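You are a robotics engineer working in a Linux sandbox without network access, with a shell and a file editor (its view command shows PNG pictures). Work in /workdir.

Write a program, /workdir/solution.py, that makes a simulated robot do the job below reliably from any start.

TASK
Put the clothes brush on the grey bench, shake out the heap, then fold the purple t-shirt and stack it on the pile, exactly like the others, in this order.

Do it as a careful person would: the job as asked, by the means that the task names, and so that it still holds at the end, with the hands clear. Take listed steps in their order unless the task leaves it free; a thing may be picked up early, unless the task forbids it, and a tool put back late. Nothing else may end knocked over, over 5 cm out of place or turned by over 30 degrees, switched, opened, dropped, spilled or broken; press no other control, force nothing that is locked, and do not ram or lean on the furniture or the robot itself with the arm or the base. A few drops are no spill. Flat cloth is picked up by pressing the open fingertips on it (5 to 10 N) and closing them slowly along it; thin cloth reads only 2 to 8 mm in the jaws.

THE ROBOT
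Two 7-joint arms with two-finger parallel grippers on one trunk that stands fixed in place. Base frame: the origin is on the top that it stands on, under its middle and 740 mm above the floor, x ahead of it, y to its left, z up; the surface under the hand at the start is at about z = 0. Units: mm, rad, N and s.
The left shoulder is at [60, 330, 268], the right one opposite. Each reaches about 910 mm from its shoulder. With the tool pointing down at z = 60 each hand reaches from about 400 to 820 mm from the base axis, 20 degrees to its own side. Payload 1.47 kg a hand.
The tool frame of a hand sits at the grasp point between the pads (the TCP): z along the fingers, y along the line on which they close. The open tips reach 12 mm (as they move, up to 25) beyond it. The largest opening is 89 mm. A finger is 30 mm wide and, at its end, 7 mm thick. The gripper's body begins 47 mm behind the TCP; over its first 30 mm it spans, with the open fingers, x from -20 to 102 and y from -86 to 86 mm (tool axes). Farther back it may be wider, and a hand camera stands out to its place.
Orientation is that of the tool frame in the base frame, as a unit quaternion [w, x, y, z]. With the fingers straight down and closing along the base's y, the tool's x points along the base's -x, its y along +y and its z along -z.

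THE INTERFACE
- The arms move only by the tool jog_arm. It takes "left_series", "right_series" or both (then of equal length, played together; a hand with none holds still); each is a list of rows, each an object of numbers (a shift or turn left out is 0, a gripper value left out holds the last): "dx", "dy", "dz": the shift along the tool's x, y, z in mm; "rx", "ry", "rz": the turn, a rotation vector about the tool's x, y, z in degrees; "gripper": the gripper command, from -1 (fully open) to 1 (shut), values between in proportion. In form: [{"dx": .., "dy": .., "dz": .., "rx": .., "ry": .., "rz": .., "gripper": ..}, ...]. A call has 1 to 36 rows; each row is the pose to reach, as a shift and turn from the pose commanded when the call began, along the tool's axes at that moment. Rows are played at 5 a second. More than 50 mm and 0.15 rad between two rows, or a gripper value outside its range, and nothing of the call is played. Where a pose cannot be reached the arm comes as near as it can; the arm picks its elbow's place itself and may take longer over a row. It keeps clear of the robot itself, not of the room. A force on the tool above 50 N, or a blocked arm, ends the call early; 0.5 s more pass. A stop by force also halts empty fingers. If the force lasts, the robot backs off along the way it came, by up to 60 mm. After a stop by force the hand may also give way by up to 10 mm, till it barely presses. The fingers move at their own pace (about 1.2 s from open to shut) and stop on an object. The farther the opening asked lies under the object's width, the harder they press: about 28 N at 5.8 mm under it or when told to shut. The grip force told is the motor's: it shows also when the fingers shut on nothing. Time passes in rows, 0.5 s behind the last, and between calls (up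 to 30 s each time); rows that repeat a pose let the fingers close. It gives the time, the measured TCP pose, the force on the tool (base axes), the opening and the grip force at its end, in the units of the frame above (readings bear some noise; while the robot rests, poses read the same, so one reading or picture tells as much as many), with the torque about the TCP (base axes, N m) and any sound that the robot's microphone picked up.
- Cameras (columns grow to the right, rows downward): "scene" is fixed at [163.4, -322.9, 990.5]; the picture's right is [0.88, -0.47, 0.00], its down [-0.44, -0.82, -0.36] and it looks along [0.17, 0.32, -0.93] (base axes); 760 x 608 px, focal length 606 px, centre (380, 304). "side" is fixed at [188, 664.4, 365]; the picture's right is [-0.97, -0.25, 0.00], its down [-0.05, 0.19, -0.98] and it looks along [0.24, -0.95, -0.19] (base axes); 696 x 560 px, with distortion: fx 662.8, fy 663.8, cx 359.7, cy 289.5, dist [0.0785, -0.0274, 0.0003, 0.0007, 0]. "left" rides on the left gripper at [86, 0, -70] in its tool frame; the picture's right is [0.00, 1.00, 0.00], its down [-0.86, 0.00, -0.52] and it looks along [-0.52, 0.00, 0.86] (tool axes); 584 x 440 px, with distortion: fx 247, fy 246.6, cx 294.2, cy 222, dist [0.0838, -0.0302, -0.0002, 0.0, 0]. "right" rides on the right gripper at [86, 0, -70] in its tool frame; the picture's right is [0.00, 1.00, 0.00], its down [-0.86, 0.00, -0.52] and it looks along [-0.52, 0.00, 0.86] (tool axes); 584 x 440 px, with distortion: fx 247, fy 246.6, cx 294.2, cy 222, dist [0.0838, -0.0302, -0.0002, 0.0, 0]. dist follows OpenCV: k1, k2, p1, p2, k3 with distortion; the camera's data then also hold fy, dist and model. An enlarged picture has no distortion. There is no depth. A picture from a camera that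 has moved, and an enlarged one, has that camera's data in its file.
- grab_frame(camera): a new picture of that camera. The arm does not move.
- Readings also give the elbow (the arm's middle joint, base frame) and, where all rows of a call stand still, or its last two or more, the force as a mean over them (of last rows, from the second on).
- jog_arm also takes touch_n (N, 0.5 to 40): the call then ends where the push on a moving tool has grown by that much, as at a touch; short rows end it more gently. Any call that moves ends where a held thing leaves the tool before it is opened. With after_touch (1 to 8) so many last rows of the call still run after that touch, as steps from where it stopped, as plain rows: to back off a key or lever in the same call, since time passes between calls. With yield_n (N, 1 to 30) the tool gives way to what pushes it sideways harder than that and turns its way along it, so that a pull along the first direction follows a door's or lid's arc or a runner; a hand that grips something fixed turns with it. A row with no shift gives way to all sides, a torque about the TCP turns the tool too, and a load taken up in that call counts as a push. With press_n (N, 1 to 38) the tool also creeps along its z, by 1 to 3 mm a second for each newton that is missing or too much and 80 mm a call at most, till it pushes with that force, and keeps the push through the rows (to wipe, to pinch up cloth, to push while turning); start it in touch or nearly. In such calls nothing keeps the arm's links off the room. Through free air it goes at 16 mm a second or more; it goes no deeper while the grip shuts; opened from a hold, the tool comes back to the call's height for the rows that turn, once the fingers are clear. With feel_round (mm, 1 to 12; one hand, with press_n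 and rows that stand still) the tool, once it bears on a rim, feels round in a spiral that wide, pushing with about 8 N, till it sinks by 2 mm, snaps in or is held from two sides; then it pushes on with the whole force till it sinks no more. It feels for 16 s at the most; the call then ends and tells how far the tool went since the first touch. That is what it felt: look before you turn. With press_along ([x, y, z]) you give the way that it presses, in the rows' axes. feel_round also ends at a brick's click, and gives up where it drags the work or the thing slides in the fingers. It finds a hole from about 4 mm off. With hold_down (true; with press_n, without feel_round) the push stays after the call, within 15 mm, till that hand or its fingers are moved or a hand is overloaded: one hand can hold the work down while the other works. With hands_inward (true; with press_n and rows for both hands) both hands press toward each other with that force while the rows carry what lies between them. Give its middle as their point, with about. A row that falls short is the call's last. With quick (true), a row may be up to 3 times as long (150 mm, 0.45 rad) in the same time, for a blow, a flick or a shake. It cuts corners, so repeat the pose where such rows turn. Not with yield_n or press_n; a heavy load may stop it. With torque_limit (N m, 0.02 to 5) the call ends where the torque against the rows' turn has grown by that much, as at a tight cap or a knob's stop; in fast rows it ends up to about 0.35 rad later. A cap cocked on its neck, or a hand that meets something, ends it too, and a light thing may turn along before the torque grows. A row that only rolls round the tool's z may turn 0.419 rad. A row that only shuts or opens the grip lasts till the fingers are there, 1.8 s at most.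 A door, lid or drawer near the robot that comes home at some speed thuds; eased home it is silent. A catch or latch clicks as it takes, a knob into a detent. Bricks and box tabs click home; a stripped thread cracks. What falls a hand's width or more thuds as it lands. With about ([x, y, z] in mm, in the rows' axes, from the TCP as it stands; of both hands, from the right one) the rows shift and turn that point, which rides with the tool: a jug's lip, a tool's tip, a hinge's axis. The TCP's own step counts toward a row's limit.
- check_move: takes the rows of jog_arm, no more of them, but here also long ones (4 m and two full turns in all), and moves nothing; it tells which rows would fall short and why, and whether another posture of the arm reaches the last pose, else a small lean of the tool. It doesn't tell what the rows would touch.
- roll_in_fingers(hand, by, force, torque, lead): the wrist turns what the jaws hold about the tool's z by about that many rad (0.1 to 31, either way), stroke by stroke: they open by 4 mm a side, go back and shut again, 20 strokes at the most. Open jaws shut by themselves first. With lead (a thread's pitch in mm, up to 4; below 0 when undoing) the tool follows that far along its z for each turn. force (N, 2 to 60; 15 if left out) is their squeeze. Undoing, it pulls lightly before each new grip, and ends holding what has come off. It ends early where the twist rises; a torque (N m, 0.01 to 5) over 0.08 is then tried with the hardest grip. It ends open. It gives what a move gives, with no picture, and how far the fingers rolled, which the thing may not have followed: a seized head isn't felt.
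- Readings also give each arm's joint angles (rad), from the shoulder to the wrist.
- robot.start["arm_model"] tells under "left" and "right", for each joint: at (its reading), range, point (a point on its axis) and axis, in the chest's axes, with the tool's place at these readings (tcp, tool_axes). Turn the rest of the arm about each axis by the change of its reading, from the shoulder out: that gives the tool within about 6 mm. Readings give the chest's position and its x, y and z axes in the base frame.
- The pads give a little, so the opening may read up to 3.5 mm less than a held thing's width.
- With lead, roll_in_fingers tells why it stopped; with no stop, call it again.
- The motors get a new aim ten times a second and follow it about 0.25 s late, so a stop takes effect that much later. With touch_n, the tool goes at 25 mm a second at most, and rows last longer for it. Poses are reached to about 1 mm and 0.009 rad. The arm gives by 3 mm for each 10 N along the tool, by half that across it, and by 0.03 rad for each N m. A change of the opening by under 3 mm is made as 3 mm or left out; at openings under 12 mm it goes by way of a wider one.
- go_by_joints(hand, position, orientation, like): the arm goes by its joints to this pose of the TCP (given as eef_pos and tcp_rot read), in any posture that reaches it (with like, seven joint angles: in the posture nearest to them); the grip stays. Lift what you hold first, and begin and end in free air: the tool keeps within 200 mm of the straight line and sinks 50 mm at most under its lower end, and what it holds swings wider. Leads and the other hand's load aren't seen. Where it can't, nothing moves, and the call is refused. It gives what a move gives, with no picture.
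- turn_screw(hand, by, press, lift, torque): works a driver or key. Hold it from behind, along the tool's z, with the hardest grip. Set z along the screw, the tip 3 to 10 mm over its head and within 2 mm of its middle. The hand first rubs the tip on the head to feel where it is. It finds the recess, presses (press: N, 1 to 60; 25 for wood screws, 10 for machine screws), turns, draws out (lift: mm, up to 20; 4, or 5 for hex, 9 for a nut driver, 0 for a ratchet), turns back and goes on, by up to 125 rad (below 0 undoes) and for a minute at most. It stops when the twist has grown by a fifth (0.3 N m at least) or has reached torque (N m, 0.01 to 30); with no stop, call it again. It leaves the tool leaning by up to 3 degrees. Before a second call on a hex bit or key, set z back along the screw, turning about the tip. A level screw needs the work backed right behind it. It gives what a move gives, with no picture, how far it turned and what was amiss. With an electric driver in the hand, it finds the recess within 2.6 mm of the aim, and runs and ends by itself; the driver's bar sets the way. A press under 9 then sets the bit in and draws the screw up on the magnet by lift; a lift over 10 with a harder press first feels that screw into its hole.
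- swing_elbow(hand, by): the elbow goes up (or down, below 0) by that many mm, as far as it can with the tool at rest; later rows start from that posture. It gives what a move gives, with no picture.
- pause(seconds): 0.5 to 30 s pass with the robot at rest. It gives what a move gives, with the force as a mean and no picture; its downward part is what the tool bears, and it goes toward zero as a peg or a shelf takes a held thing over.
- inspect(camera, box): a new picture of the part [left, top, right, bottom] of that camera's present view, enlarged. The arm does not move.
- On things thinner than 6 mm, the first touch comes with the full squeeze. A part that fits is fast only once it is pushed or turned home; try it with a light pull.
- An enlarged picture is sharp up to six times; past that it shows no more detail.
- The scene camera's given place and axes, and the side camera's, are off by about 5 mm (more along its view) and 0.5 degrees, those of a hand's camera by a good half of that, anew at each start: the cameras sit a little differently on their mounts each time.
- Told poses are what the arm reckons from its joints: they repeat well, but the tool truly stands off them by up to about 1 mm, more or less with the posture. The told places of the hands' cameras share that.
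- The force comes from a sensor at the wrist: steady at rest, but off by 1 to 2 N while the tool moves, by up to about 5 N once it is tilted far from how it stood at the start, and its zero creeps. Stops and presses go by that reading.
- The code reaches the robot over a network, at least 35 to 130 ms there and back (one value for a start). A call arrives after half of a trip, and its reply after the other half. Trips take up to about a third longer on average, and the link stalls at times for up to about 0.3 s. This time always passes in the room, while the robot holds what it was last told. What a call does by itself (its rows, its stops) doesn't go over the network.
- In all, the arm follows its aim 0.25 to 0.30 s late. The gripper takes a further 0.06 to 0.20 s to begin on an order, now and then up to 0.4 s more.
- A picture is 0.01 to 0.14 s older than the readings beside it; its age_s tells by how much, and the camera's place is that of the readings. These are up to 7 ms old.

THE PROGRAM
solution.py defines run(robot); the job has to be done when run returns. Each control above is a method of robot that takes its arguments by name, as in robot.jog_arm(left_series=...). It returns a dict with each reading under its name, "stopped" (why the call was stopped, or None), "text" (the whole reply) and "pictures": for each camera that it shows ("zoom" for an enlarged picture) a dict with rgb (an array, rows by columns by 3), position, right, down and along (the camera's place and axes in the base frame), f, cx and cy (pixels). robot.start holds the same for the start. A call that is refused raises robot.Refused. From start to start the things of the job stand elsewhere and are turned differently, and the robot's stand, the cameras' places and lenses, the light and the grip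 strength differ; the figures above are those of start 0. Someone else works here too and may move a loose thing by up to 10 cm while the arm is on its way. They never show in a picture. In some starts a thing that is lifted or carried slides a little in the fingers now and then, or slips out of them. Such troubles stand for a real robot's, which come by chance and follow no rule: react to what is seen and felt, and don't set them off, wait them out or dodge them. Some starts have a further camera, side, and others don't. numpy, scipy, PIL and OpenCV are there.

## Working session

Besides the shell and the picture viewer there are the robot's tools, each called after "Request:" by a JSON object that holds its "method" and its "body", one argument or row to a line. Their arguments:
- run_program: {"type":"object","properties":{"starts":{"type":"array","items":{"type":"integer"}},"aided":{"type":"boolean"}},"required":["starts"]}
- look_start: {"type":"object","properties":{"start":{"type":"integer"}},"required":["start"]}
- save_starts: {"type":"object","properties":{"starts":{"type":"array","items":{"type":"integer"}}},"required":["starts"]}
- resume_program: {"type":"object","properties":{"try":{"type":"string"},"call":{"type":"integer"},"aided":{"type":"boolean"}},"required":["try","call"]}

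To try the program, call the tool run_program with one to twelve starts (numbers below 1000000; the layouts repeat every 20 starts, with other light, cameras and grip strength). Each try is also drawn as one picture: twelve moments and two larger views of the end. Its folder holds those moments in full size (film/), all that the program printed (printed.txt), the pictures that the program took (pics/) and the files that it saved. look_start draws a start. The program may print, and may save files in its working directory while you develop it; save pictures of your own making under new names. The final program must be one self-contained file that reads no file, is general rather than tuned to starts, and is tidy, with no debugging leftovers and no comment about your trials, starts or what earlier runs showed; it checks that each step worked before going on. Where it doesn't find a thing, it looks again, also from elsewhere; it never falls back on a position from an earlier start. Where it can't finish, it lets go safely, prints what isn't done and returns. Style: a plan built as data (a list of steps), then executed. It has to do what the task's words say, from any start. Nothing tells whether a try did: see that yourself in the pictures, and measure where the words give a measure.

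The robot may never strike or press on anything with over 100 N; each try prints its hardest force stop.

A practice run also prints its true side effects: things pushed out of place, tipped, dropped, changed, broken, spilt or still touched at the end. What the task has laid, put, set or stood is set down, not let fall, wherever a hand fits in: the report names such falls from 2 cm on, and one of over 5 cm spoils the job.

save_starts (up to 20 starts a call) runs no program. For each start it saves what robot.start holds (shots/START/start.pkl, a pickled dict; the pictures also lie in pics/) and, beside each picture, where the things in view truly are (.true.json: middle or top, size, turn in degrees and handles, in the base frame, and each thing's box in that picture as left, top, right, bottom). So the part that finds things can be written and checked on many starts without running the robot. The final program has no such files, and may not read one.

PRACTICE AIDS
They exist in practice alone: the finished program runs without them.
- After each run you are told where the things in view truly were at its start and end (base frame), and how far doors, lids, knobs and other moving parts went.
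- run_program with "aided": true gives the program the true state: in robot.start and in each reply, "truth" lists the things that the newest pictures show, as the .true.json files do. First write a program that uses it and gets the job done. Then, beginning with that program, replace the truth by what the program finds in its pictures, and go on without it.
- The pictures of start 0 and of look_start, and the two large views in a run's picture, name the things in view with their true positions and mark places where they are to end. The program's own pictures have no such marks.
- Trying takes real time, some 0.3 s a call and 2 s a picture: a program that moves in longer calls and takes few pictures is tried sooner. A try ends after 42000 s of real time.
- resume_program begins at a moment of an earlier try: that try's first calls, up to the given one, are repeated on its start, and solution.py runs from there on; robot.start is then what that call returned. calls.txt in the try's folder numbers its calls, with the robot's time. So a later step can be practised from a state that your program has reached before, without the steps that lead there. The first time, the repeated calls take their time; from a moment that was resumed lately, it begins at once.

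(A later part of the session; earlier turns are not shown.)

```bash
cd /workdir && sed -n 250,475p dev/p4.py
```

```text
            nearer = place + 18 * direction(bearing(middle - place))
            if self.arms.gap(hand) < TWO_LAYERS and self.room.strain(hand, nearer, heading) < math.inf:
                again[hand] = nearer, heading
        if again:
            self.arms.move(dict.fromkeys(again, [{"z": 9, "opening": PINCH_OPENING}]), speed=STEADY)
            self.pinch(again)

    def check_caught(self, hands):
        if not all(1.2 < self.arms.gap(hand) < 24 for hand in hands):
            raise Trouble("the fingers did not shut on the cloth")
        self.arms.holding |= set(hands)

    def scoop_path(self, hand, place, inward, opening, step, steepest):
        """The inner finger rests on the cloth at a place, while the outer one slides up to it, lower by a step."""
        gaps = np.array([*np.arange(opening, 15.0, -6.0), 8.0])
        beyond = np.interp(gaps, *FINGER_REACH) - TIP
        heading = wrap(inward - 90, 0, 180)
        for limit, tilt in itertools.product((steepest, steepest / 2), sorted(range(-30, 31, 2), key=abs)):
            slant = np.minimum(np.arcsin(step / (np.maximum(gaps, 18) + FINGER)), math.radians(limit))
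            back = gaps / 2 * np.cos(slant) + beyond * np.sin(slant)
            z = (gaps / 2 + FINGER) * np.sin(slant) + beyond * np.cos(slant) + abs(tilt) / 4 + 3 * (gaps < 15)
            poses = np.column_stack([place - np.outer(back, direction(inward)), z, np.tile([heading, 0, tilt], (len(gaps), 1)),
                                     np.sign(wrap(inward - heading)) * np.degrees(slant), gaps * (gaps > 15)])
            if np.min(self.room.margins(hand, poses)) >= 0:
                return [{name: pose[index] for name, index in Arms.POSE.items()} for pose in poses]
        raise Trouble("the place to scoop is out of reach")

    def scoop(self, spots, *how):
        """Take all the layers of the folded shirt; a plain pinch would get only the top ones."""
        paths = {hand: self.scoop_path(hand, place, *how) for hand, place in spots.items()}
        self.arms.move({hand: [{**path[0], "z": 135}] for hand, path in paths.items()})
        self.descend({hand: path[0]["z"] + 6 for hand, path in paths.items()})
        self.arms.move({hand: [{}] * 6 for hand in paths}, speed=STEADY, press_n=6)
        raised = {hand: min(self.arms.pose(hand)[2] - path[0]["z"], 3) for hand, path in paths.items()}
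        for ease in (0, 3, 6):
            rest = {hand: [{**point, "z": point["z"] + raised[hand] + ease} for point in path[1:] if point["opening"] <= self.arms.gap(hand)]
                    for hand, path in paths.items()}
            if not self.arms.move({hand: [*path, {}, {}] for hand, path in rest.items()}, speed=STEADY, touch_n=22):
                break
        self.check_caught(spots)

    def lay(self, start, end, slope_from, low, width=None):
        """Let what hangs from the bar come down at 45 degrees between two places, and let go of it."""
        run = length(end - start)
        slope = min(run, slope_from - low)
        width = width or self.arms.bar()[5]
        self.arms.carry([{"place": start, "z": slope_from},
                         {"place": start + (end - start) * slope / run, "z": slope_from - slope},
                         {"place": end, "z": low, "width": width, "speed": SLOW}, {},
                         {"opening": 36}, {}, {"z": low + 90}])

    def note_hold(self, middle, width, trail, slack=0.0):
        trail = np.array([trail, 0.0])
        self.face_up = False
        self.hold = Hold(middle - slack * trail + np.outer([1, -1], [0, width / 2]), trail, slack)

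    # ------------------------------------------------------------ shaking out

    def pinch_edge(self, angles):
        """Take the shirt by the most pointed bit of its edge, in one of some directions. Returns whether it is a corner."""
        shirt = self.see_shirt(z=10, heaped=True)
        options = []
        for angle in angles:
            tip, inward, bulk = shirt.tip(direction(angle))
            strain, heading = self.easiest("left", tip + 28 * direction(inward), inward)
            options.append((bulk / 100 + strain / 2 + 40 * (abs(self.pile.distance(tip)) < 70), angle, tip, inward, heading, bulk))
        _, _, tip, inward, heading, bulk = min(options)
        self.rest("right")
        try:
            self.pinch({"left": (tip + 28 * direction(inward), heading)}, top=self.floor(tip) + 10)
        except Trouble:
            self.arms.move({"left": [{"z": 150, "opening": PINCH_OPENING}]})
            self.pinch({"left": (tip + 70 * direction(inward), heading)}, top=self.floor(tip) + 15)
            return False
        return bulk < 3600 and area(shirt.mask) > 110000

    def shake_and_trail(self, high, low):
        """Shake the shirt in the left hand, and lower it along the bench, so that its lowest end lies apart."""
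        start = np.array([min(270.0, self.room.back - 410), max(self.lane[0] + 110, -150.0)])
        end = np.array([370.0, min(start[1] + high - low, self.room.left - 150)])
        half_way = np.array([start[0], (start[1] + end[1]) / 2])
        up, down = {"z": high}, {"z": high - 110}
        self.arms.move({"left": [{"place": start + [20, 60], "z": 500, "heading": outward("left", start)}, {"place": start, **up},
                                 down, down, up, up, down, down, up, up, up, {"z": high - 40, "speed": 55},
                                 {"place": half_way, "z": (high + low) / 2 - 30, "speed": 55},
                                 {"place": end, "z": low, "heading": outward("left", end), "speed": 55}]})
        return start, end

    def pinch_tail(self, start, end):
        """Take the end of the trailed shirt with the right hand, if it hung at full length."""
        view = View(self.look({"right": np.minimum(start + 0.3 * (end - start), [400, 130])}, z=280, heading=0), 6.0, self.room)
        if area(opened(view.mask("shirt"), 20)) < 15000:
            return False
        tip, inward, _ = Shirt(view).tip(direction(bearing(start - end)))
        place = tip + 26 * direction(inward)
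        strain, heading = self.easiest("right", place, inward)
        if length(place - end) < 0.6 * length(start - end) or strain == math.inf:
            return False
        self.pinch({"right": (place, heading)}, top=8)
        return True

    def take_off_pile(self):
        """A shirt that came to lie badly on the pile goes back onto the bench."""
        view = View(self.look({self.work_with("right"): self.pile.middle}, z=370), PILE_HEIGHT + 12, self.room)
        if area(view.mask("shirt") & (self.pile.distance(MAP) < 0)) > 15000:
            place = Shirt(view).inside(self.pile.at(90, 90), 35)
            self.pinch({"right": (place, self.easiest("right", place, self.pile.angle)[1])}, top=self.floor(place) + 15)
            lane = np.array([370, min(self.hem_y + 360, 300)])
            self.arms.move({"right": [{"z": 340}, {"place": lane, "z": 300, "heading": 45},
                                      {"z": 50}, {"opening": 60}, {}, {"z": 220}]}, speed=70)
        self.stacked = False

    def shake_out(self):
        """The lowest point of a hanging shirt is a corner, so end with a corner in each hand."""
        if self.stacked:
            self.take_off_pile()
        corner, self.corner = self.corner, None
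        if corner:
            self.pinch({self.work_with("left"): corner})
        by_corner = bool(corner) or self.pinch_edge(range(-180, 180, 15))
        for _ in range(4):
            start, end = self.shake_and_trail(*((840, 300) if by_corner else (740, 160)))
            if by_corner and self.pinch_tail(start, end):
                self.stretch(540)
                return self.lay_away(470)
            self.arms.move({"left": [{"place": end + [110, 20], "z": 40}, {"opening": 60}, {}, {"z": 200}]}, speed=70)
            self.pinch_edge(bearing(start - end) + np.array([-15, 0, 15]))
            by_corner = True
        raise Trouble("the shirt does not hang loose")

    def stretch(self, width, shakes=2):
        """Lift the shirt, draw the hands apart till it pulls, and shake it."""
        self.arms.carry([{"z": 100}, {"place": [HANG_X + 40, self.hem_y + 320], "z": 580, "angle": 90, "width": width}, {}], speed=80)
        if not self.arms.carry([{"width": 820}], speed=5, touch_n=3):
            raise Trouble("the shirt does not come taut")
        width = self.arms.bar()[5] - 6
        up, down = {"z": 580}, {"z": 490}
        self.arms.carry([{"width": width - 10}, *[down, down, up, up] * shakes, {"width": width}], speed=FAST)

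    def lay_away(self, depth):
        """Lay the stretched shirt down so that the hands end at the wall."""
        y, width = sum(self.lane) / 2, self.arms.bar()[5]
        start, end = np.array([HANG_X, y]), np.array([self.room.back - 68, y])
        slope_from = np.clip(depth - 15, end[0] - start[0], 520)
        self.lay(start, end, slope_from, 14, min(width, self.lane[1] - self.lane[0] - 50))
        self.note_hold(end, width, -1, slope_from - (end[0] - start[0]))

    def lay_toward(self):
        """Lay the stretched shirt down so that the hands end near the robot; what hung on the far side ends on top."""
        y, width = self.hem_y + 320, self.arms.bar()[5]
        start, end = np.array([self.room.back - 75, y]), np.array([np.clip(self.room.back - 455, 180, 265), y])
        self.arms.carry([{"place": [min(start[0], 420), y], "z": 530}, {"place": start + [27, 0], "z": 515}, {}])
        self.lay(start, end, length(end - start) - 10, 14)
        self.note_hold(end - [PLEAT, 0], width, 1)

    # ------------------------------------------------------------ spreading

    def see_fit(self):
        self.fit = Fit.best(self.see_shirt(), self.hold)
        self.face_up |= self.fit.face_up()

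    def best_pair(self):
        """Of the landmarks in sight, the two that bring the shirt nearest to lying spread with its hem to the right."""
        ranks = {("shoulder", True): 0, ("sleeve", False): 2, ("shoulder", False): 2.5, ("sleeve", True): 3}
        spots, options = self.fit.spots() if self.fit.score > 150 else {}, []
        pinches = {key: self.easiest("right" if key[0] == "hem" else "left", *spots[key][:2]) for key in spots}
        upper = [key for key in spots if key[0] != "hem" and pinches[key][0] < math.inf]
        for left, right in itertools.product(upper, spots.keys() & {("hem", 1), ("hem", -1)}):
            span = spots[left][0] - spots[right][0]
            crossed = span[1] < -40 or (span[0] > 0 and span @ direction(outward("left", spots[left][0]) + 90) < 50)
            if length(span) > 230 and not crossed and pinches[right][0] < math.inf:
                ends = np.array([np.multiply(LANDMARKS[name][0], [1, side]) for name, side in (left, right)])
                cost = ranks[left[0], left[1] == right[1]] + 2.5 * (length(ends - self.fit.held).max() < 110)
                cost += sum(spots[key][2] + pinches[key][0] / 80 for key in (left, right))
                options.append((cost, ends, {hand: (spots[key][0], pinches[key][1]) for key, hand in zip((left, right), HANDS)}))
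        if options:
            return min(options, key=lambda option: option[0])[1:]
        if upper:
            key = min(upper, key=lambda key: 1.5 * (key[0] != "sleeve") + spots[key][2] + pinches[key][0] / 80)
            self.corner = spots[key][0], pinches[key][1]
        raise Trouble("no corners of the shirt can be made out that would bring its hem to the right")

    def spread(self):
        """Take better and better pairs of corners, till the shirt lies flat along the bench."""
        for _ in range(5):
            self.see_fit()
            if self.fit.fold_ends() is not None:
                return
            ends, spots = self.best_pair()
            self.pinch_through(spots)
            self.stretch(length(ends[1] - ends[0]) - 90)
            if ends[0, 1] * ends[1, 1] > 0:
                self.lay_toward()
            else:
                self.lay_away(np.abs((PATTERN - ends[0]) @ direction(bearing(ends[1] - ends[0]) + 90)).max())
        raise Trouble("the shirt does not come to lie flat")

    # ------------------------------------------------------------ folding

    def pinch_line(self, ends):
        """Pinch a line along the bench: its shoulder end with the left hand, its hem end with the right."""
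        axis = bearing(ends[1] - ends[0])
        self.pinch_through({hand: (end, self.easiest(hand, end, axis, 45)[1]) for hand, end in zip(HANDS, ends)})

    def fold_first_side(self):
        """Lifted by its far fold line and laid toward the robot, the shirt turns over, with that side folded onto it."""
        for _ in range(4):
            ends, turns_over = self.fit.fold_ends(), self.hold.trail[0] > 0
            if ends is None:
                raise Trouble("the shirt does not lie spread")
            face_up = self.face_up != turns_over
            self.pinch_line(ends)
            self.stretch(self.arms.bar()[5] - 10, shakes=0)
            self.lay_toward()
            self.face_up = face_up
            self.see_fit()
            if turns_over and not self.face_up and self.second_fold() is not None:
                return
        raise Trouble("the first side does not fold")

    def second_fold(self):
        """Where to pinch the sleeve and the hem, and where to bring them; None unless the first fold is straight and in its place."""
        ends, shirt = self.fit.fold_ends(), self.fit.shirt
        if ends is None:
            return None
        fold = shirt.edge[(shirt.normals[:, 0] < -0.8) & (shirt.edge[:, 1] < ends[0, 1]) & (shirt.edge[:, 1] > ends[1, 1])]
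```

```bash
cd /workdir && cat dev/e11.py dev/dbg.py dev/mk.sh; cat /tmp/mk/2/printed.txt | tail -40
```

```text
def _op(job, op, E):
    near, far, right, left = E; pile = job.pile; mid = (right + left) / 2; u, v = direction(pile.angle), direction(pile.angle + 90); log('OP', op)
    h = TUNE.get('h', 20)
    if op == 'centre': job.brush_over(pile.at(-70, mid), pile.at(200, mid), h)
    if op == 'sides':
        for side in (1, -1): job.brush_over(pile.at(-30, mid + 92 * side), pile.at(190, mid + 92 * side), h)
    if op == 'press_c': job.stroke(pile.at(far - 130, mid), 50 * u, 3)
    if op == 'press_n': job.stroke(pile.at(far - 60, mid), 40 * u, 3)
    if op == 'press_s':
        for side in (1, -1): job.stroke(pile.at(far - 105, mid + 80 * side), 45 * u, 3)
    if op == 'back': job.stroke(pile.at(max(near + 60, -125), mid), -25 * u, 6)
    if op == 'push':
        side = 1 if mid > 0 else -1; edge = left if side > 0 else right; a, b = pile.at(-70, edge + 30 * side), pile.at(-70, edge - 8 * side)
        job.arms.move({'right': [dict(place=a, z=170, heading=heading_along('right', a, pile.angle), **UPRIGHT, opening=26)]})
        job.arms.move({'right': [dict(z=PILE_HEIGHT + 8), dict(place=b, speed=8), dict(place=a, speed=SLOW), dict(z=170)]}, speed=STEADY)
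    if op == 'lift':
        p = pile.at(far - 115, mid); job.pinch({'right': (p, heading_along('right', p, pile.angle + 90))}, top=PILE_HEIGHT + 14, opening=36); z = PILE_HEIGHT + 22
        job.arms.move({'right': [dict(z=z + 40), dict(place=p + 45 * u), dict(z=z), {}, dict(opening=36), {}, dict(z=z + 90, speed=STEADY)]}, speed=14)
    if op == 'drag':
        p = pile.at(max(near + 45, -140), mid); job.pinch({'right': (p, heading_along('right', p, pile.angle))}, top=PILE_HEIGHT + 14, opening=36); z = PILE_HEIGHT + 20
        job.arms.move({'right': [dict(z=z), dict(place=p - math.copysign(20, mid) * v), {}, dict(opening=36), {}, dict(z=z + 90, speed=STEADY)]}, speed=12)
def _square(job):
    E = job.edges_on_pile(); log('PACKET', job.packet)
    for op in TUNE['ops'].split():
        try: _op(job, op, E)
        except Trouble as t: log('!!!!! OP', op, repr(t)); job.let_go()
        E = job.edges_on_pile(); log('PACKET', job.packet)
PLAN[13].action = _square; _step(PLAN[13]); DBG['hours'] = 3.6
_A = dict(short=85.); _B = dict(short=105.); _C = dict(short=95., inset=28., thick=7.); _D = dict(short=95., inset=13., hem_in=38., sweep=30.)
_VAR = {0: dict(_A, ops='centre press_n back push lift'), 1: dict(_B, ops='sides press_s back drag press_c', h=18), 3: dict(_C, ops='centre press_c back push', h=17),
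        4: dict(_D, ops='sides centre back press_n drag'), 5: dict(_A, ops='sides press_c back push', h=23), 6: dict(_B, ops='centre press_s back drag lift', h=23),
        8: dict(_C, ops='sides press_n back lift push', h=16), 10: dict(_D, ops='centre press_s back push', h=18), 11: dict(_B, ops='centre sides press_n back'),
        14: dict(_A, ops='press_c sides back drag'), 18: dict(_B, ops='sides centre press_c back push'), 19: dict(_C, ops='centre press_n back lift drag')}
for _k in range(20): _VAR.setdefault(_k, dict(ops='centre sides press_c press_n press_s back push lift drag'))


import time as _time, functools as _ft, traceback as _tb, builtins as _bi
DBG = dict(mock=None, limit=None, job=None, n=0, hours=2.4)
_run = run
class _Limit(BaseException): pass
def _fmt(v):
    if isinstance(v, np.ndarray): return str(v.round(1).tolist())
    if isinstance(v, (float, np.floating)): return f'{v:.1f}'
    if isinstance(v, dict): return '{' + ', '.join(f'{k}: {_fmt(x)}' for k, x in v.items()) + '}'
    if isinstance(v, (list, tuple)): return '(' + ', '.join(map(_fmt, v)) + ')'
    if isinstance(v, Box): return f'Box{_fmt((v.middle, v.size, v.angle))}'
    if isinstance(v, (str, int, bool, type(None), np.integer, np.bool_)): return str(v)
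    return type(v).__name__
def log(*a): _bi.print(f"{DBG['job'].arms.now['clock']:6.1f}", *map(_fmt, a), file=DBG['log'], flush=True)
def _after(cls, name, fn):
    old = getattr(cls, name)
    @_ft.wraps(old)
    def new(self, *a, **k):
        r = old(self, *a, **k)
        try: fn(self, r, *a, **k)
        except Exception: log('dbg error', _tb.format_exc())
        return r
    setattr(cls, name, new)
def _image(shirt):
    v = shirt.view
    im = np.clip(np.exp(np.dstack([v.light + v.tint[..., 1], v.light, v.light + v.tint[..., 0]])) * 190 * v.seen[..., None], 0, 255).astype('u1')
    for c in to_cells(shirt.edge): im[c[1], c[0]] = (0, 255, 255)
    return im
def _save(im, tag):
    r = DBG['job'].room; a, b = to_cells([r.near + 60, r.left - 1120]), to_cells([r.back + 20, r.left + 40]); a = np.maximum(a, 0)
    im = np.ascontiguousarray(im[a[1]:b[1], a[0]:b[0]][::-1, ::-1]); DBG['n'] += 1
    cv2.putText(im, f"{DBG['n']} {DBG['job'].arms.now['clock']:.0f}s {tag}", (3, 14), 0, .45, (0, 255, 0)); cv2.imwrite(f"d{DBG['n']:02d}.png", im)
def _shirt(self, r, *a, **k):
    DBG['shirt'] = self; _save(_image(self), f'area {area(self.mask) / 1000:.0f} hid {self.hidden:.0f}')
def _fit(self, r, *a, **k):
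    f = self.fit; im = _image(f.shirt)
    for part, c in ((f.main, (0, 255, 0)), (f.flap, (255, 200, 0))):
        for p in to_cells(part.place(SEAM)[f.flat(part) > 0]): im[p[1], p[0]] = c
    cv2.polylines(im, [to_cells(f.hold.ends)], False, (0, 0, 255))
    for p in to_cells(f.shirt.printed()): im[p[1], p[0]] = (255, 255, 255)
    spots = f.spots()
    for s in spots.values(): cv2.circle(im, to_cells(s[0]).tolist(), 4, (0, 128, 255))
    DBG['n'] -= 1; _save(im, f'fit {f.score:.0f} up {f.face_up()} hid {f.shirt.hidden:.0f}')
    log('FIT', DBG['n'], f.score, 'held', f.held, 'up', f.face_up(), 'ends', f.fold_ends(), list(spots))
    if m := DBG['mock']:
        log('   true held', DBG.get('held'))
def _send(self, r, rows, options):
    n = self.now; DBG['calls'] = DBG.get('calls', 0) + 1
    log('  jog', len(rows), options, n['stopped'] or '', *[f"| {h[0]} {self.pose(h)[:5].round().astype(int).tolist()} gap {self.gap(h)} g{n[h + '_grip_force']} F{n[h + '_force']} e{np.round(n[h + '_elbow']).astype(int).tolist()} q{_fmt(np.array(n[h + '_joint angles'])[[0, 1, 2, 4, 6]])}" for h in rows[0]])
    if 'short' in n['text'] or ('press_n' not in options and not n['stopped'] and any(length(self.tcp(h)[0] - rows[-1][h][0]) > 5 for h in rows[-1])):
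        log('   TEXT', [self.tcp(h)[0] - rows[-1][h][0] for h in rows[-1]], {k: v for k, v in n.items() if not k.startswith(('left_', 'right_', 'chest', 'pict', 'text', 'truth'))}, n['text'][:520].replace('\n', ' / '), *[n[h + '_joint angles'].__repr__() for h in HANDS])
    if (m := DBG['mock']) and all(m.att.values()): DBG['held'] = np.array([m.c.U[m.att[h][0]].mean(0)[::-1] for h in HANDS])
    if DBG['limit'](): raise _Limit
_after(Shirt, '__init__', _shirt); _after(Job, 'see_fit', _fit); _after(Arms, 'send', _send)
def _trace(name):
    old = getattr(Job, name)
    @_ft.wraps(old)
    def new(self, *a, **k):
        log('>', name, a, k or '')
        r = old(self, *a, **k)
        if r is not None: log('<', name, r)
        return r
    setattr(Job, name, new)
for _n in 'find grasp free_place pinch scoop lay shake_and_trail stretch lay_toward lay_away best_pair second_fold check_shape note_hold carry_tray see_collar within_sides stroke draw brush_over edges_on_pile touch_down take_off_pile'.split():
    if hasattr(Job, _n): _trace(_n)
def _step(step):
    old = step.action
    def new(job):
        DBG['job'] = job; DBG['step'] = step.name; log('=====', step.name, f"real {(_time.time() - DBG['t0']) / 60:.0f} min")
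        if DBG['mock']: DBG['mock'].tag = step.name
        if step.name == DBG.get('until'): raise _Limit
        try: return old(job)
        except Exception as e: log('!!!!!', step.name, repr(e), '' if isinstance(e, Trouble) else _tb.format_exc()); raise
    step.action = new
for _s in PLAN: _step(_s)
def _shot(job, tag):
    if DBG['mock']: return
    DBG['s'] = DBG.get('s', 0) + 1; ims = []
    for cam in ('scene', 'side'):
        if cam in job.robot.start['pictures']: ims.append(cv2.resize(job.robot.grab_frame(camera=cam)['pictures'][cam]['rgb'][..., ::-1], (700, 560)))
    im = np.hstack(ims); cv2.putText(im, f"s{DBG['s']} {job.arms.now['clock']:.0f}s {tag}", (3, 550), 0, .9, (0, 255, 0), 2); cv2.imwrite(f"s{DBG['s']:02d}.jpg", im); log('SHOT', DBG['s'], tag)
for _n in ('shake_and_trail', 'stretch', 'see_shirt', 'see_packet', 'scoop', 'see_collar'): _after(Job, _n, lambda self, r, *a, _n=_n, **k: _shot(self, _n))
_after(Arms, 'unwind', lambda self, r, hand, *a: log('UNWIND', hand, self.now[hand + '_joint angles']))
_carry = Arms.carry
def _peek(tag):
    job = DBG['job']; _shot(job, tag)
    if not DBG['mock']: [job.picture(h) for h in HANDS]; _truth(job, None)
def _carry2(self, path, **k):
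    if not DBG.get('step', '').startswith('stack'): return _carry(self, path, **k)
    cut = [i for i, p in enumerate(path) if 'opening' in p]
    if cut: _carry(self, path[:cut[0] - 1]); _peek('laid'); path = path[cut[0]:]
    r = _carry(self, path, **k)
    if path[0].get('z') == 30: _peek('hang')
    return r
Arms.carry = _carry2
_check = Job.check_shape
def _check2(self, shirt, box, size, tolerance, stray):
    try: _check(self, shirt, box, size, tolerance, stray)
    except Trouble as t:
        log('LENIENT', str(t)); _check(self, shirt, box, size, (90, 90) if size[0] < 500 else (70, 45), 90 if size[0] < 500 else 60)
Job.check_shape = _check2
def _truth(self, r, *a, **k):
    for t in DBG.get('truth') or []:
        if 'purple' in t['name']:
            loc = lambda P: self.pile.local(np.array(P)[..., :2]).round() if self.stacked else np.array(P)[..., :2]
            log('TRUE', {k: (loc(v) if k in ('corners', 'own_corners', 'neck', 'centre') else v) for k, v in t.items() if k not in ('name', 'box')})
        if 'pink' in t['name'] and self.stacked: log('TRUE pink', self.pile.local(t['centre'][:2]), t['yaw'] + 90 - self.pile.angle)
_pic = Job.picture
def _pic2(self, hand):
    grab = self.robot.grab_frame
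    class R:
        def grab_frame(_, **k): r = grab(**k); DBG['truth'] = r.get('truth'); return r
    robot, self.robot = self.robot, R()
    try: return _pic(self, hand)
    finally: self.robot = robot
Job.picture = _pic2
for _n in ('see_shirt', 'see_packet'): _after(Job, _n, _truth)
_VAR = {}
def run(robot):
    import os, re
    TUNE.update(_VAR.get(int(re.findall(r'\d+', os.getcwd())[-1]) % 20, {}))
    DBG.update(log=open('log.txt', 'w'), n=0, t0=_time.time())
    if not DBG['mock']: DBG['limit'] = lambda: _time.time() - DBG['t0'] > DBG['hours'] * 3600 or DBG['job'].arms.now['clock'] > DBG.get('clock', 1e9)
    try: _run(robot)
    except _Limit: print('limit')
#!/bin/bash
cd /workdir/dev; cat "$@" > ../solution.py; python3 -m py_compile ../solution.py
done: look over the bench
done: put the brush on the bench
done: make room
done: shake out the heap
done: spread the shirt
done: fold the first side
done: fold the second side
done: check the folded sides
done: take the hem
done: fold the hem over
done: check the folded shirt
done: take the folded shirt
done: stack it on the pile
done: square it up
done: put the tray back
done: clear the hands
```

View /tmp/mk/2/end.png

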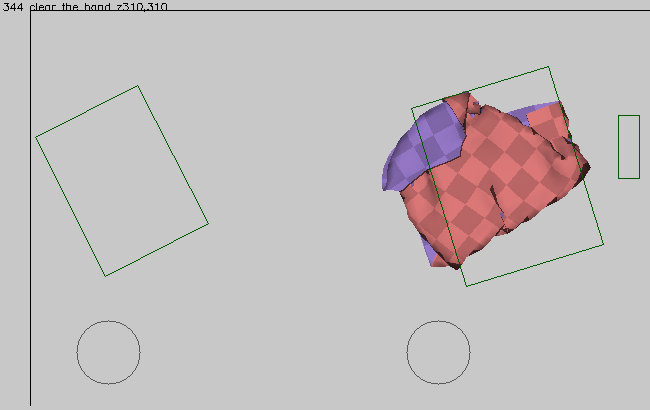

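```bash
cd /workdir && grep -n "=====\|PACKET\|edges_on_pile\|OP\|check_shape\|LENIENT" /tmp/mk/2/log.txt | tail -50; sed -n 1,40p sim/film.py
```

```text
64:  88.9 ===== take the hem real 0 min
85: 118.7 ===== fold the hem over real 0 min
91: 126.9 ===== check the folded shirt real 0 min
98: 136.9 > check_shape (Shirt, Box([379.6, 90.1], (329.2, 303.6), 94.5), (372.0, 284.0), (25, 24), 15) 
99: 136.9 LENIENT the folded shirt measures 329 by 304 mm
100: 136.9 > check_shape (Shirt, Box([379.6, 90.1], (329.2, 303.6), 94.5), (372.0, 284.0), (90, 90), 90) 
101: 136.9 ===== take the folded shirt real 0 min
117: 156.7 ===== stack it on the pile real 0 min
125: 175.9 ===== square it up real 0 min
126: 175.9 > edges_on_pile () 
131: 184.3 < edges_on_pile [-155.3, 125.4, -162.6, 203.1]
132: 184.3 PACKET Box([395.6, -450.6], (278.3, 365.9), 17.6)
133: 184.3 OP centre
138: 192.0 > edges_on_pile () 
141: 195.1 < edges_on_pile [-143.3, 152.7, -172.9, 218.5]
142: 195.1 PACKET Box([418.6, -440.0], (283.4, 381.0), 22.9)
143: 195.1 OP sides
150: 205.0 > edges_on_pile () 
153: 208.1 < edges_on_pile [-143.1, 155.0, -169.4, 218.2]
154: 208.1 PACKET Box([419.6, -436.5], (284.1, 379.4), 23.8)
155: 208.1 OP press_c
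161: 216.8 > edges_on_pile () 
164: 219.3 < edges_on_pile [-142.2, 160.7, -169.8, 222.1]
165: 219.3 PACKET Box([423.6, -433.1], (286.4, 380.3), 25.3)
166: 219.3 OP press_n
172: 227.7 > edges_on_pile () 
175: 230.2 < edges_on_pile [-141.7, 160.9, -169.8, 222.1]
176: 230.2 PACKET Box([423.7, -434.2], (287.5, 381.4), 24.7)
177: 230.2 OP press_s
188: 247.2 > edges_on_pile () 
191: 249.7 < edges_on_pile [-141.0, 161.7, -169.8, 222.6]
192: 249.7 PACKET Box([423.9, -434.1], (288.2, 382.0), 24.5)
193: 249.7 OP back
199: 257.9 > edges_on_pile () 
202: 260.4 < edges_on_pile [-141.2, 161.6, -170.3, 222.0]
203: 260.4 PACKET Box([424.5, -432.2], (284.8, 381.2), 25.8)
204: 260.4 OP push
209: 268.6 > edges_on_pile () 
212: 271.7 < edges_on_pile [-142.1, 161.5, -170.3, 221.9]
213: 271.7 PACKET Box([424.4, -432.0], (284.5, 380.9), 26.0)
214: 271.7 OP lift
220: 282.4 > edges_on_pile () 
223: 285.3 < edges_on_pile [-125.5, 189.4, -164.1, 237.4]
224: 285.3 PACKET Box([447.5, -418.6], (297.8, 387.7), 27.6)
225: 285.3 OP drag
232: 296.4 > edges_on_pile () 
235: 299.3 < edges_on_pile [-131.9, 189.7, -162.2, 249.0]
236: 299.3 PACKET Box([444.1, -412.4], (296.4, 392.2), 30.4)
237: 299.3 ===== put the tray back real 1 min
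261: 339.4 ===== clear the hands real 1 min
import sys,pickle,cv2,numpy as np
f=pickle.load(open(f'/tmp/mk/{sys.argv[1]}/film.pkl','rb')); print(len(f)); a=[int(x) for x in sys.argv[2:]]; f=f[slice(*a)] if a else f; f=f[:48]; c=6
f+=[f[0]*0]*(-len(f)%c); cv2.imwrite('/tmp/m.png',np.vstack([np.hstack(f[i:i+c]) for i in range(0,len(f),c)]))
```

```bash
cd /workdir && sed -n 95,131p /tmp/mk/2/log.txt | cut -c1-330; python3 - <<'E'
import pickle
f=pickle.load(open('/tmp/mk/2/film.pkl','rb')); print(len(f), f[0].shape)
g=pickle.load(open('/tmp/mk/2/film3.pkl','rb')); print(len(g), type(g[0]))
E
```

```text
 133.6   jog 4 {quick: True}  | l [408, 173, 302, -16, 13] gap 65.2 g0.0 F[0.0, 0.0, 0.0] e[-60, 294, 538] q[-0.1, -0.6, 0.4, 0.3, -0.1]
 135.6 UNWIND left (0.4, -0.5, 0.0, 2.3, -0.0, 1.1, 0.1)
 136.9   jog 3 {quick: True}  | l [361, 171, 370, -28, 22] gap 89.0 g0.0 F[0.0, 0.0, 0.0] e[-92, 411, 511] q[0.5, -0.8, -0.0, -0.0, 0.0]
 136.9 > check_shape (Shirt, Box([379.6, 90.1], (329.2, 303.6), 94.5), (372.0, 284.0), (25, 24), 15) 
 136.9 LENIENT the folded shirt measures 329 by 304 mm
 136.9 > check_shape (Shirt, Box([379.6, 90.1], (329.2, 303.6), 94.5), (372.0, 284.0), (90, 90), 90) 
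 136.9 ===== take the folded shirt real 0 min
 139.0   jog 6 {quick: True}  | l [325, 526, 323, 34, 0] gap 89.0 g0.0 F[0.0, 0.0, 0.0] e[-61, 354, 539] q[0.0, -0.6, -0.4, -0.2, 0.2]
 141.0 UNWIND left (-0.6, -0.5, 0.0, 2.2, -0.0, 1.5, -0.0)
 142.0   jog 2 {quick: True}  | l [270, 590, 310, 51, 0] gap 89.0 g0.0 F[0.0, 0.0, 0.0] e[-11, 270, 551] q[-0.8, -0.5, -0.1, -0.0, 0.0]
 142.0 > find (pile, right, [416.3, -466.1], (340.0, 276.0), ((44.0, function))) 
 143.3   jog 3 {quick: True}  | r [378, -451, 340, -21, 22] gap 89.0 g0.0 F[0.0, 0.0, 0.0] e[-117, -300, 506] q[-0.2, -0.8, -0.1, -0.1, 0.1]
 143.3 < find (Box([416.3, -466.2], (342.8, 278.5), 17.0), 44.0)
 143.3 > within_sides (Box([379.6, 90.1], (329.2, 303.6), 94.5), 17.6, 18.0) 
 143.3 < within_sides {left: -123.1, right: 126.6}
 143.3 > scoop ({left: [499.5, 137.2], right: [250.5, 117.8]}, 274.5, 86, 9.0, 22) 
 144.8   jog 3 {quick: True}  | l [377, 422, 237, 32, -1] gap 86.0 g0.0 F[0.0, 0.0, 0.0] e[-23, 272, 548] q[-0.5, -0.5, 0.2, 0.1, 0.1] | r [354, -180, 254, -10, 15] gap 86.0 g0.0 F[0.0, 0.0, 0.0] e[-102, -330, 518] q[0.1, -0.7, 0.3, 0.2, 0.5]
 146.8 UNWIND right (0.5, -0.7, 0.0, 2.6, -0.0, 1.1, 0.7)
 148.5   jog 5 {quick: True}  | l [496, 179, 135, 4, 0] gap 86.0 g0.0 F[0.0, 0.0, 0.0] e[120, 317, 559] q[-0.3, 0.0, 0.6, 0.1, 0.3] | r [247, 160, 135, 4, 0] gap 86.0 g0.0 F[0.0, 0.0, 0.0] e[144, -212, 528] q[0.8, 0.4, 0.5, -0.2, 1.3]
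 149.7   jog 3 {}  | l [496, 179, 2, 4, 0] gap 86.0 g0.0 F[0.0, 0.0, 0.0] e[208, 335, 526] q[-0.2, 0.4, 0.5, -0.2, 0.5] | r [247, 160, 2, 4, 0] gap 86.0 g0.0 F[0.0, 0.0, 0.0] e[179, -167, 487] q[0.8, 0.6, 0.4, -0.4, 1.4]
 152.8   jog 6 {press_n: 6}  | l [496, 179, 12, 4, 0] gap 86.0 g0.0 F[0.0, 0.0, 0.0] e[202, 334, 529] q[-0.2, 0.3, 0.5, -0.1, 0.5] | r [247, 160, 12, 4, 0] gap 86.0 g0.0 F[0.0, 0.0, 0.0] e[177, -170, 490] q[0.8, 0.6, 0.4, -0.4, 1.4]
 156.7   jog 15 {touch_n: 22}  | l [499, 142, 12, 4, 0] gap 9.7 g28.0 F[-0.5, 0.0, 0.1] e[216, 370, 518] q[-0.5, 0.4, 0.8, 0.2, 0.1] | r [250, 122, 12, 4, 0] gap 9.3 g28.0 F[0.0, 0.0, -0.2] e[176, -146, 472] q[0.9, 0.6, 0.4, -0.4, 1.4]
 156.7 ===== stack it on the pile real 0 min
 156.7 > touch_down (249.8, 246.2) 
 156.7 < touch_down -200.0
 164.6   jog 36 {}  | l [228, -345, 379, 88, 43] gap 9.7 g28.0 F[0.0, -0.8, -0.4] e[201, 183, 486] q[0.6, 0.6, 0.7, 0.4, 2.4] | r [301, -584, 379, 107, 0] gap 9.3 g28.0 F[-0.0, 0.8, -0.5] e[91, -360, 563] q[0.5, -0.1, -0.9, -0.5, -2.4]
 166.6 UNWIND right (-0.4, -0.0, 0.0, 1.7, -0.5, 2.0, -2.4)
 168.6   jog 7 {}  | l [188, -405, 379, 83, 56] gap 9.7 g28.0 F[-0.2, -0.9, -0.1] e[198, 160, 469] q[0.7, 0.7, 0.8, 0.4, 2.2] | r [262, -644, 379, 107, 0] gap 9.3 g28.0 F[-0.1, 1.0, -0.5] e[88, -350, 564] q[-0.5, -0.1, -0.1, -0.6, -2.5]
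 172.9   jog 18 {}  | l [390, -343, 72, 83, 14] gap 9.7 g28.0 F[0.2, -1.0, -0.2] e[206, 94, 375] q[1.0, 1.0, 0.2, -0.2, 2.6] | r [463, -582, 72, 107, 0] gap 9.3 g28.0 F[-0.1, 0.6, -0.1] e[167, -390, 539] q[-0.5, 0.2, -0.0, -0.1, -2.4]
 175.9   jog 12 {}  | l [462, -322, 172, 83, 18] gap 56.0 g0.0 F[0.0, 0.0, 0.0] e[210, 117, 412] q[0.9, 0.9, 0.2, -0.2, 2.5] | r [535, -560, 172, 107, 0] gap 56.0 g0.0 F[0.0, 0.0, 0.0] e[164, -381, 542] q[-0.5, 0.2, 0.0, -0.0, -2.3]
 175.9 ===== square it up real 0 min
 175.9 > edges_on_pile () 
 178.6   jog 10 {quick: True}  | l [375, 426, 282, 58, 0] gap 89.0 g0.0 F[0.0, 0.0, 0.0] e[-49, 376, 541] q[0.2, -0.6, -0.4, -0.2, 0.9]
 180.6 UNWIND left (-0.3, -0.5, 0.0, 2.3, -0.0, 1.4, 0.7)
 181.8   jog 3 {quick: True}  | l [270, 590, 310, 51, 0] gap 89.0 g0.0 F[0.0, 0.0, 0.0] e[-45, 303, 545] q[-0.4, -0.5, -0.4, -0.2, 0.2]
 184.3   jog 9 {quick: True}  | r [378, -451, 370, -21, 22] gap 89.0 g0.0 F[0.0, 0.0, 0.0] e[-76, -217, 508] q[-0.6, -0.8, 0.2, 0.2, -0.2]
 184.3 < edges_on_pile [-155.3, 125.4, -162.6, 203.1]
46 (164, 260, 3)Traceback (most recent call last):
  File "<stdin>", line 3, in <module>
IndexError: list index out of range
```

```bash
cd /workdir && python3 sim/film.py 2 0 24
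```

```text
46
```

View /tmp/m.png

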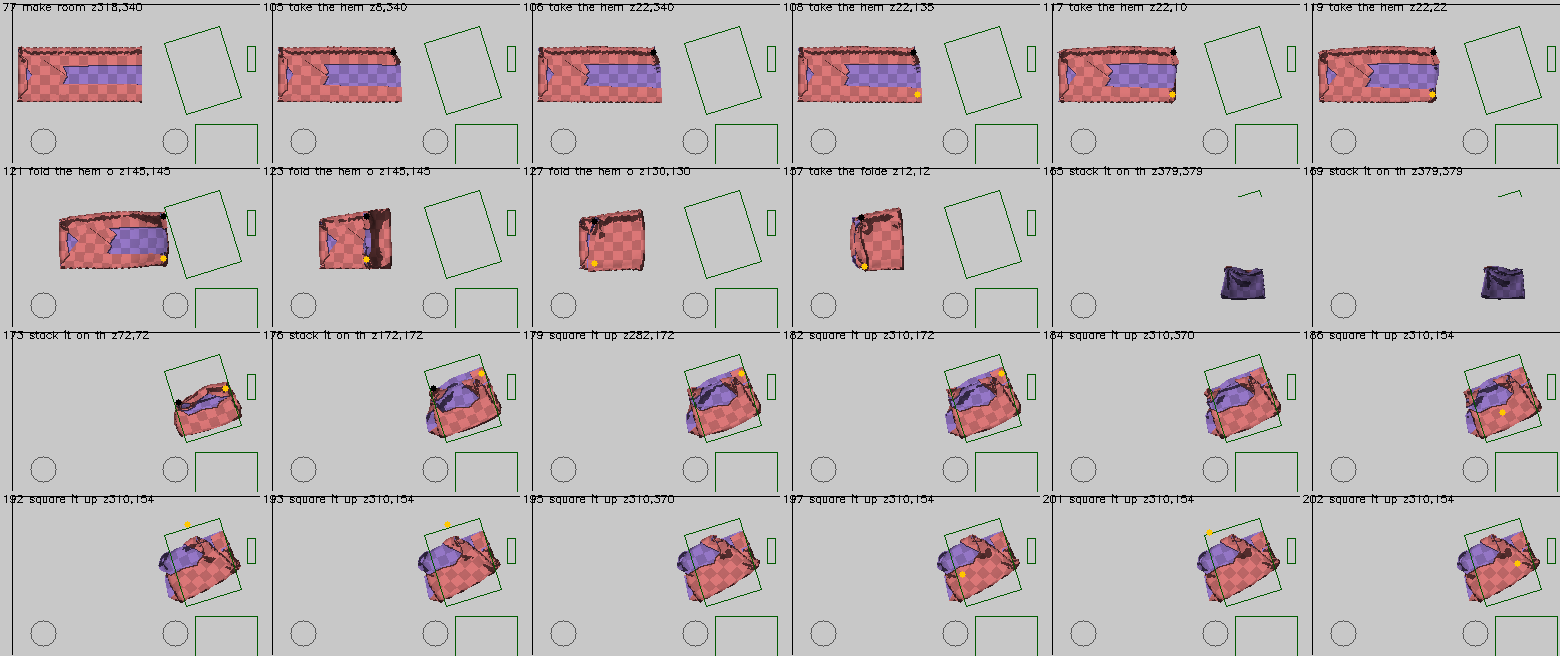

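```bash
cd /workdir && bash dev/mk.sh p1.py p2.py p3.py p4.py dbg.py e11.py && mkdir -p dev_017 && cp dev/p[1-4].py dev/dbg.py dev/e11.py dev_017/ && wc -l solution.py
```

```text
1725 solution.py
```

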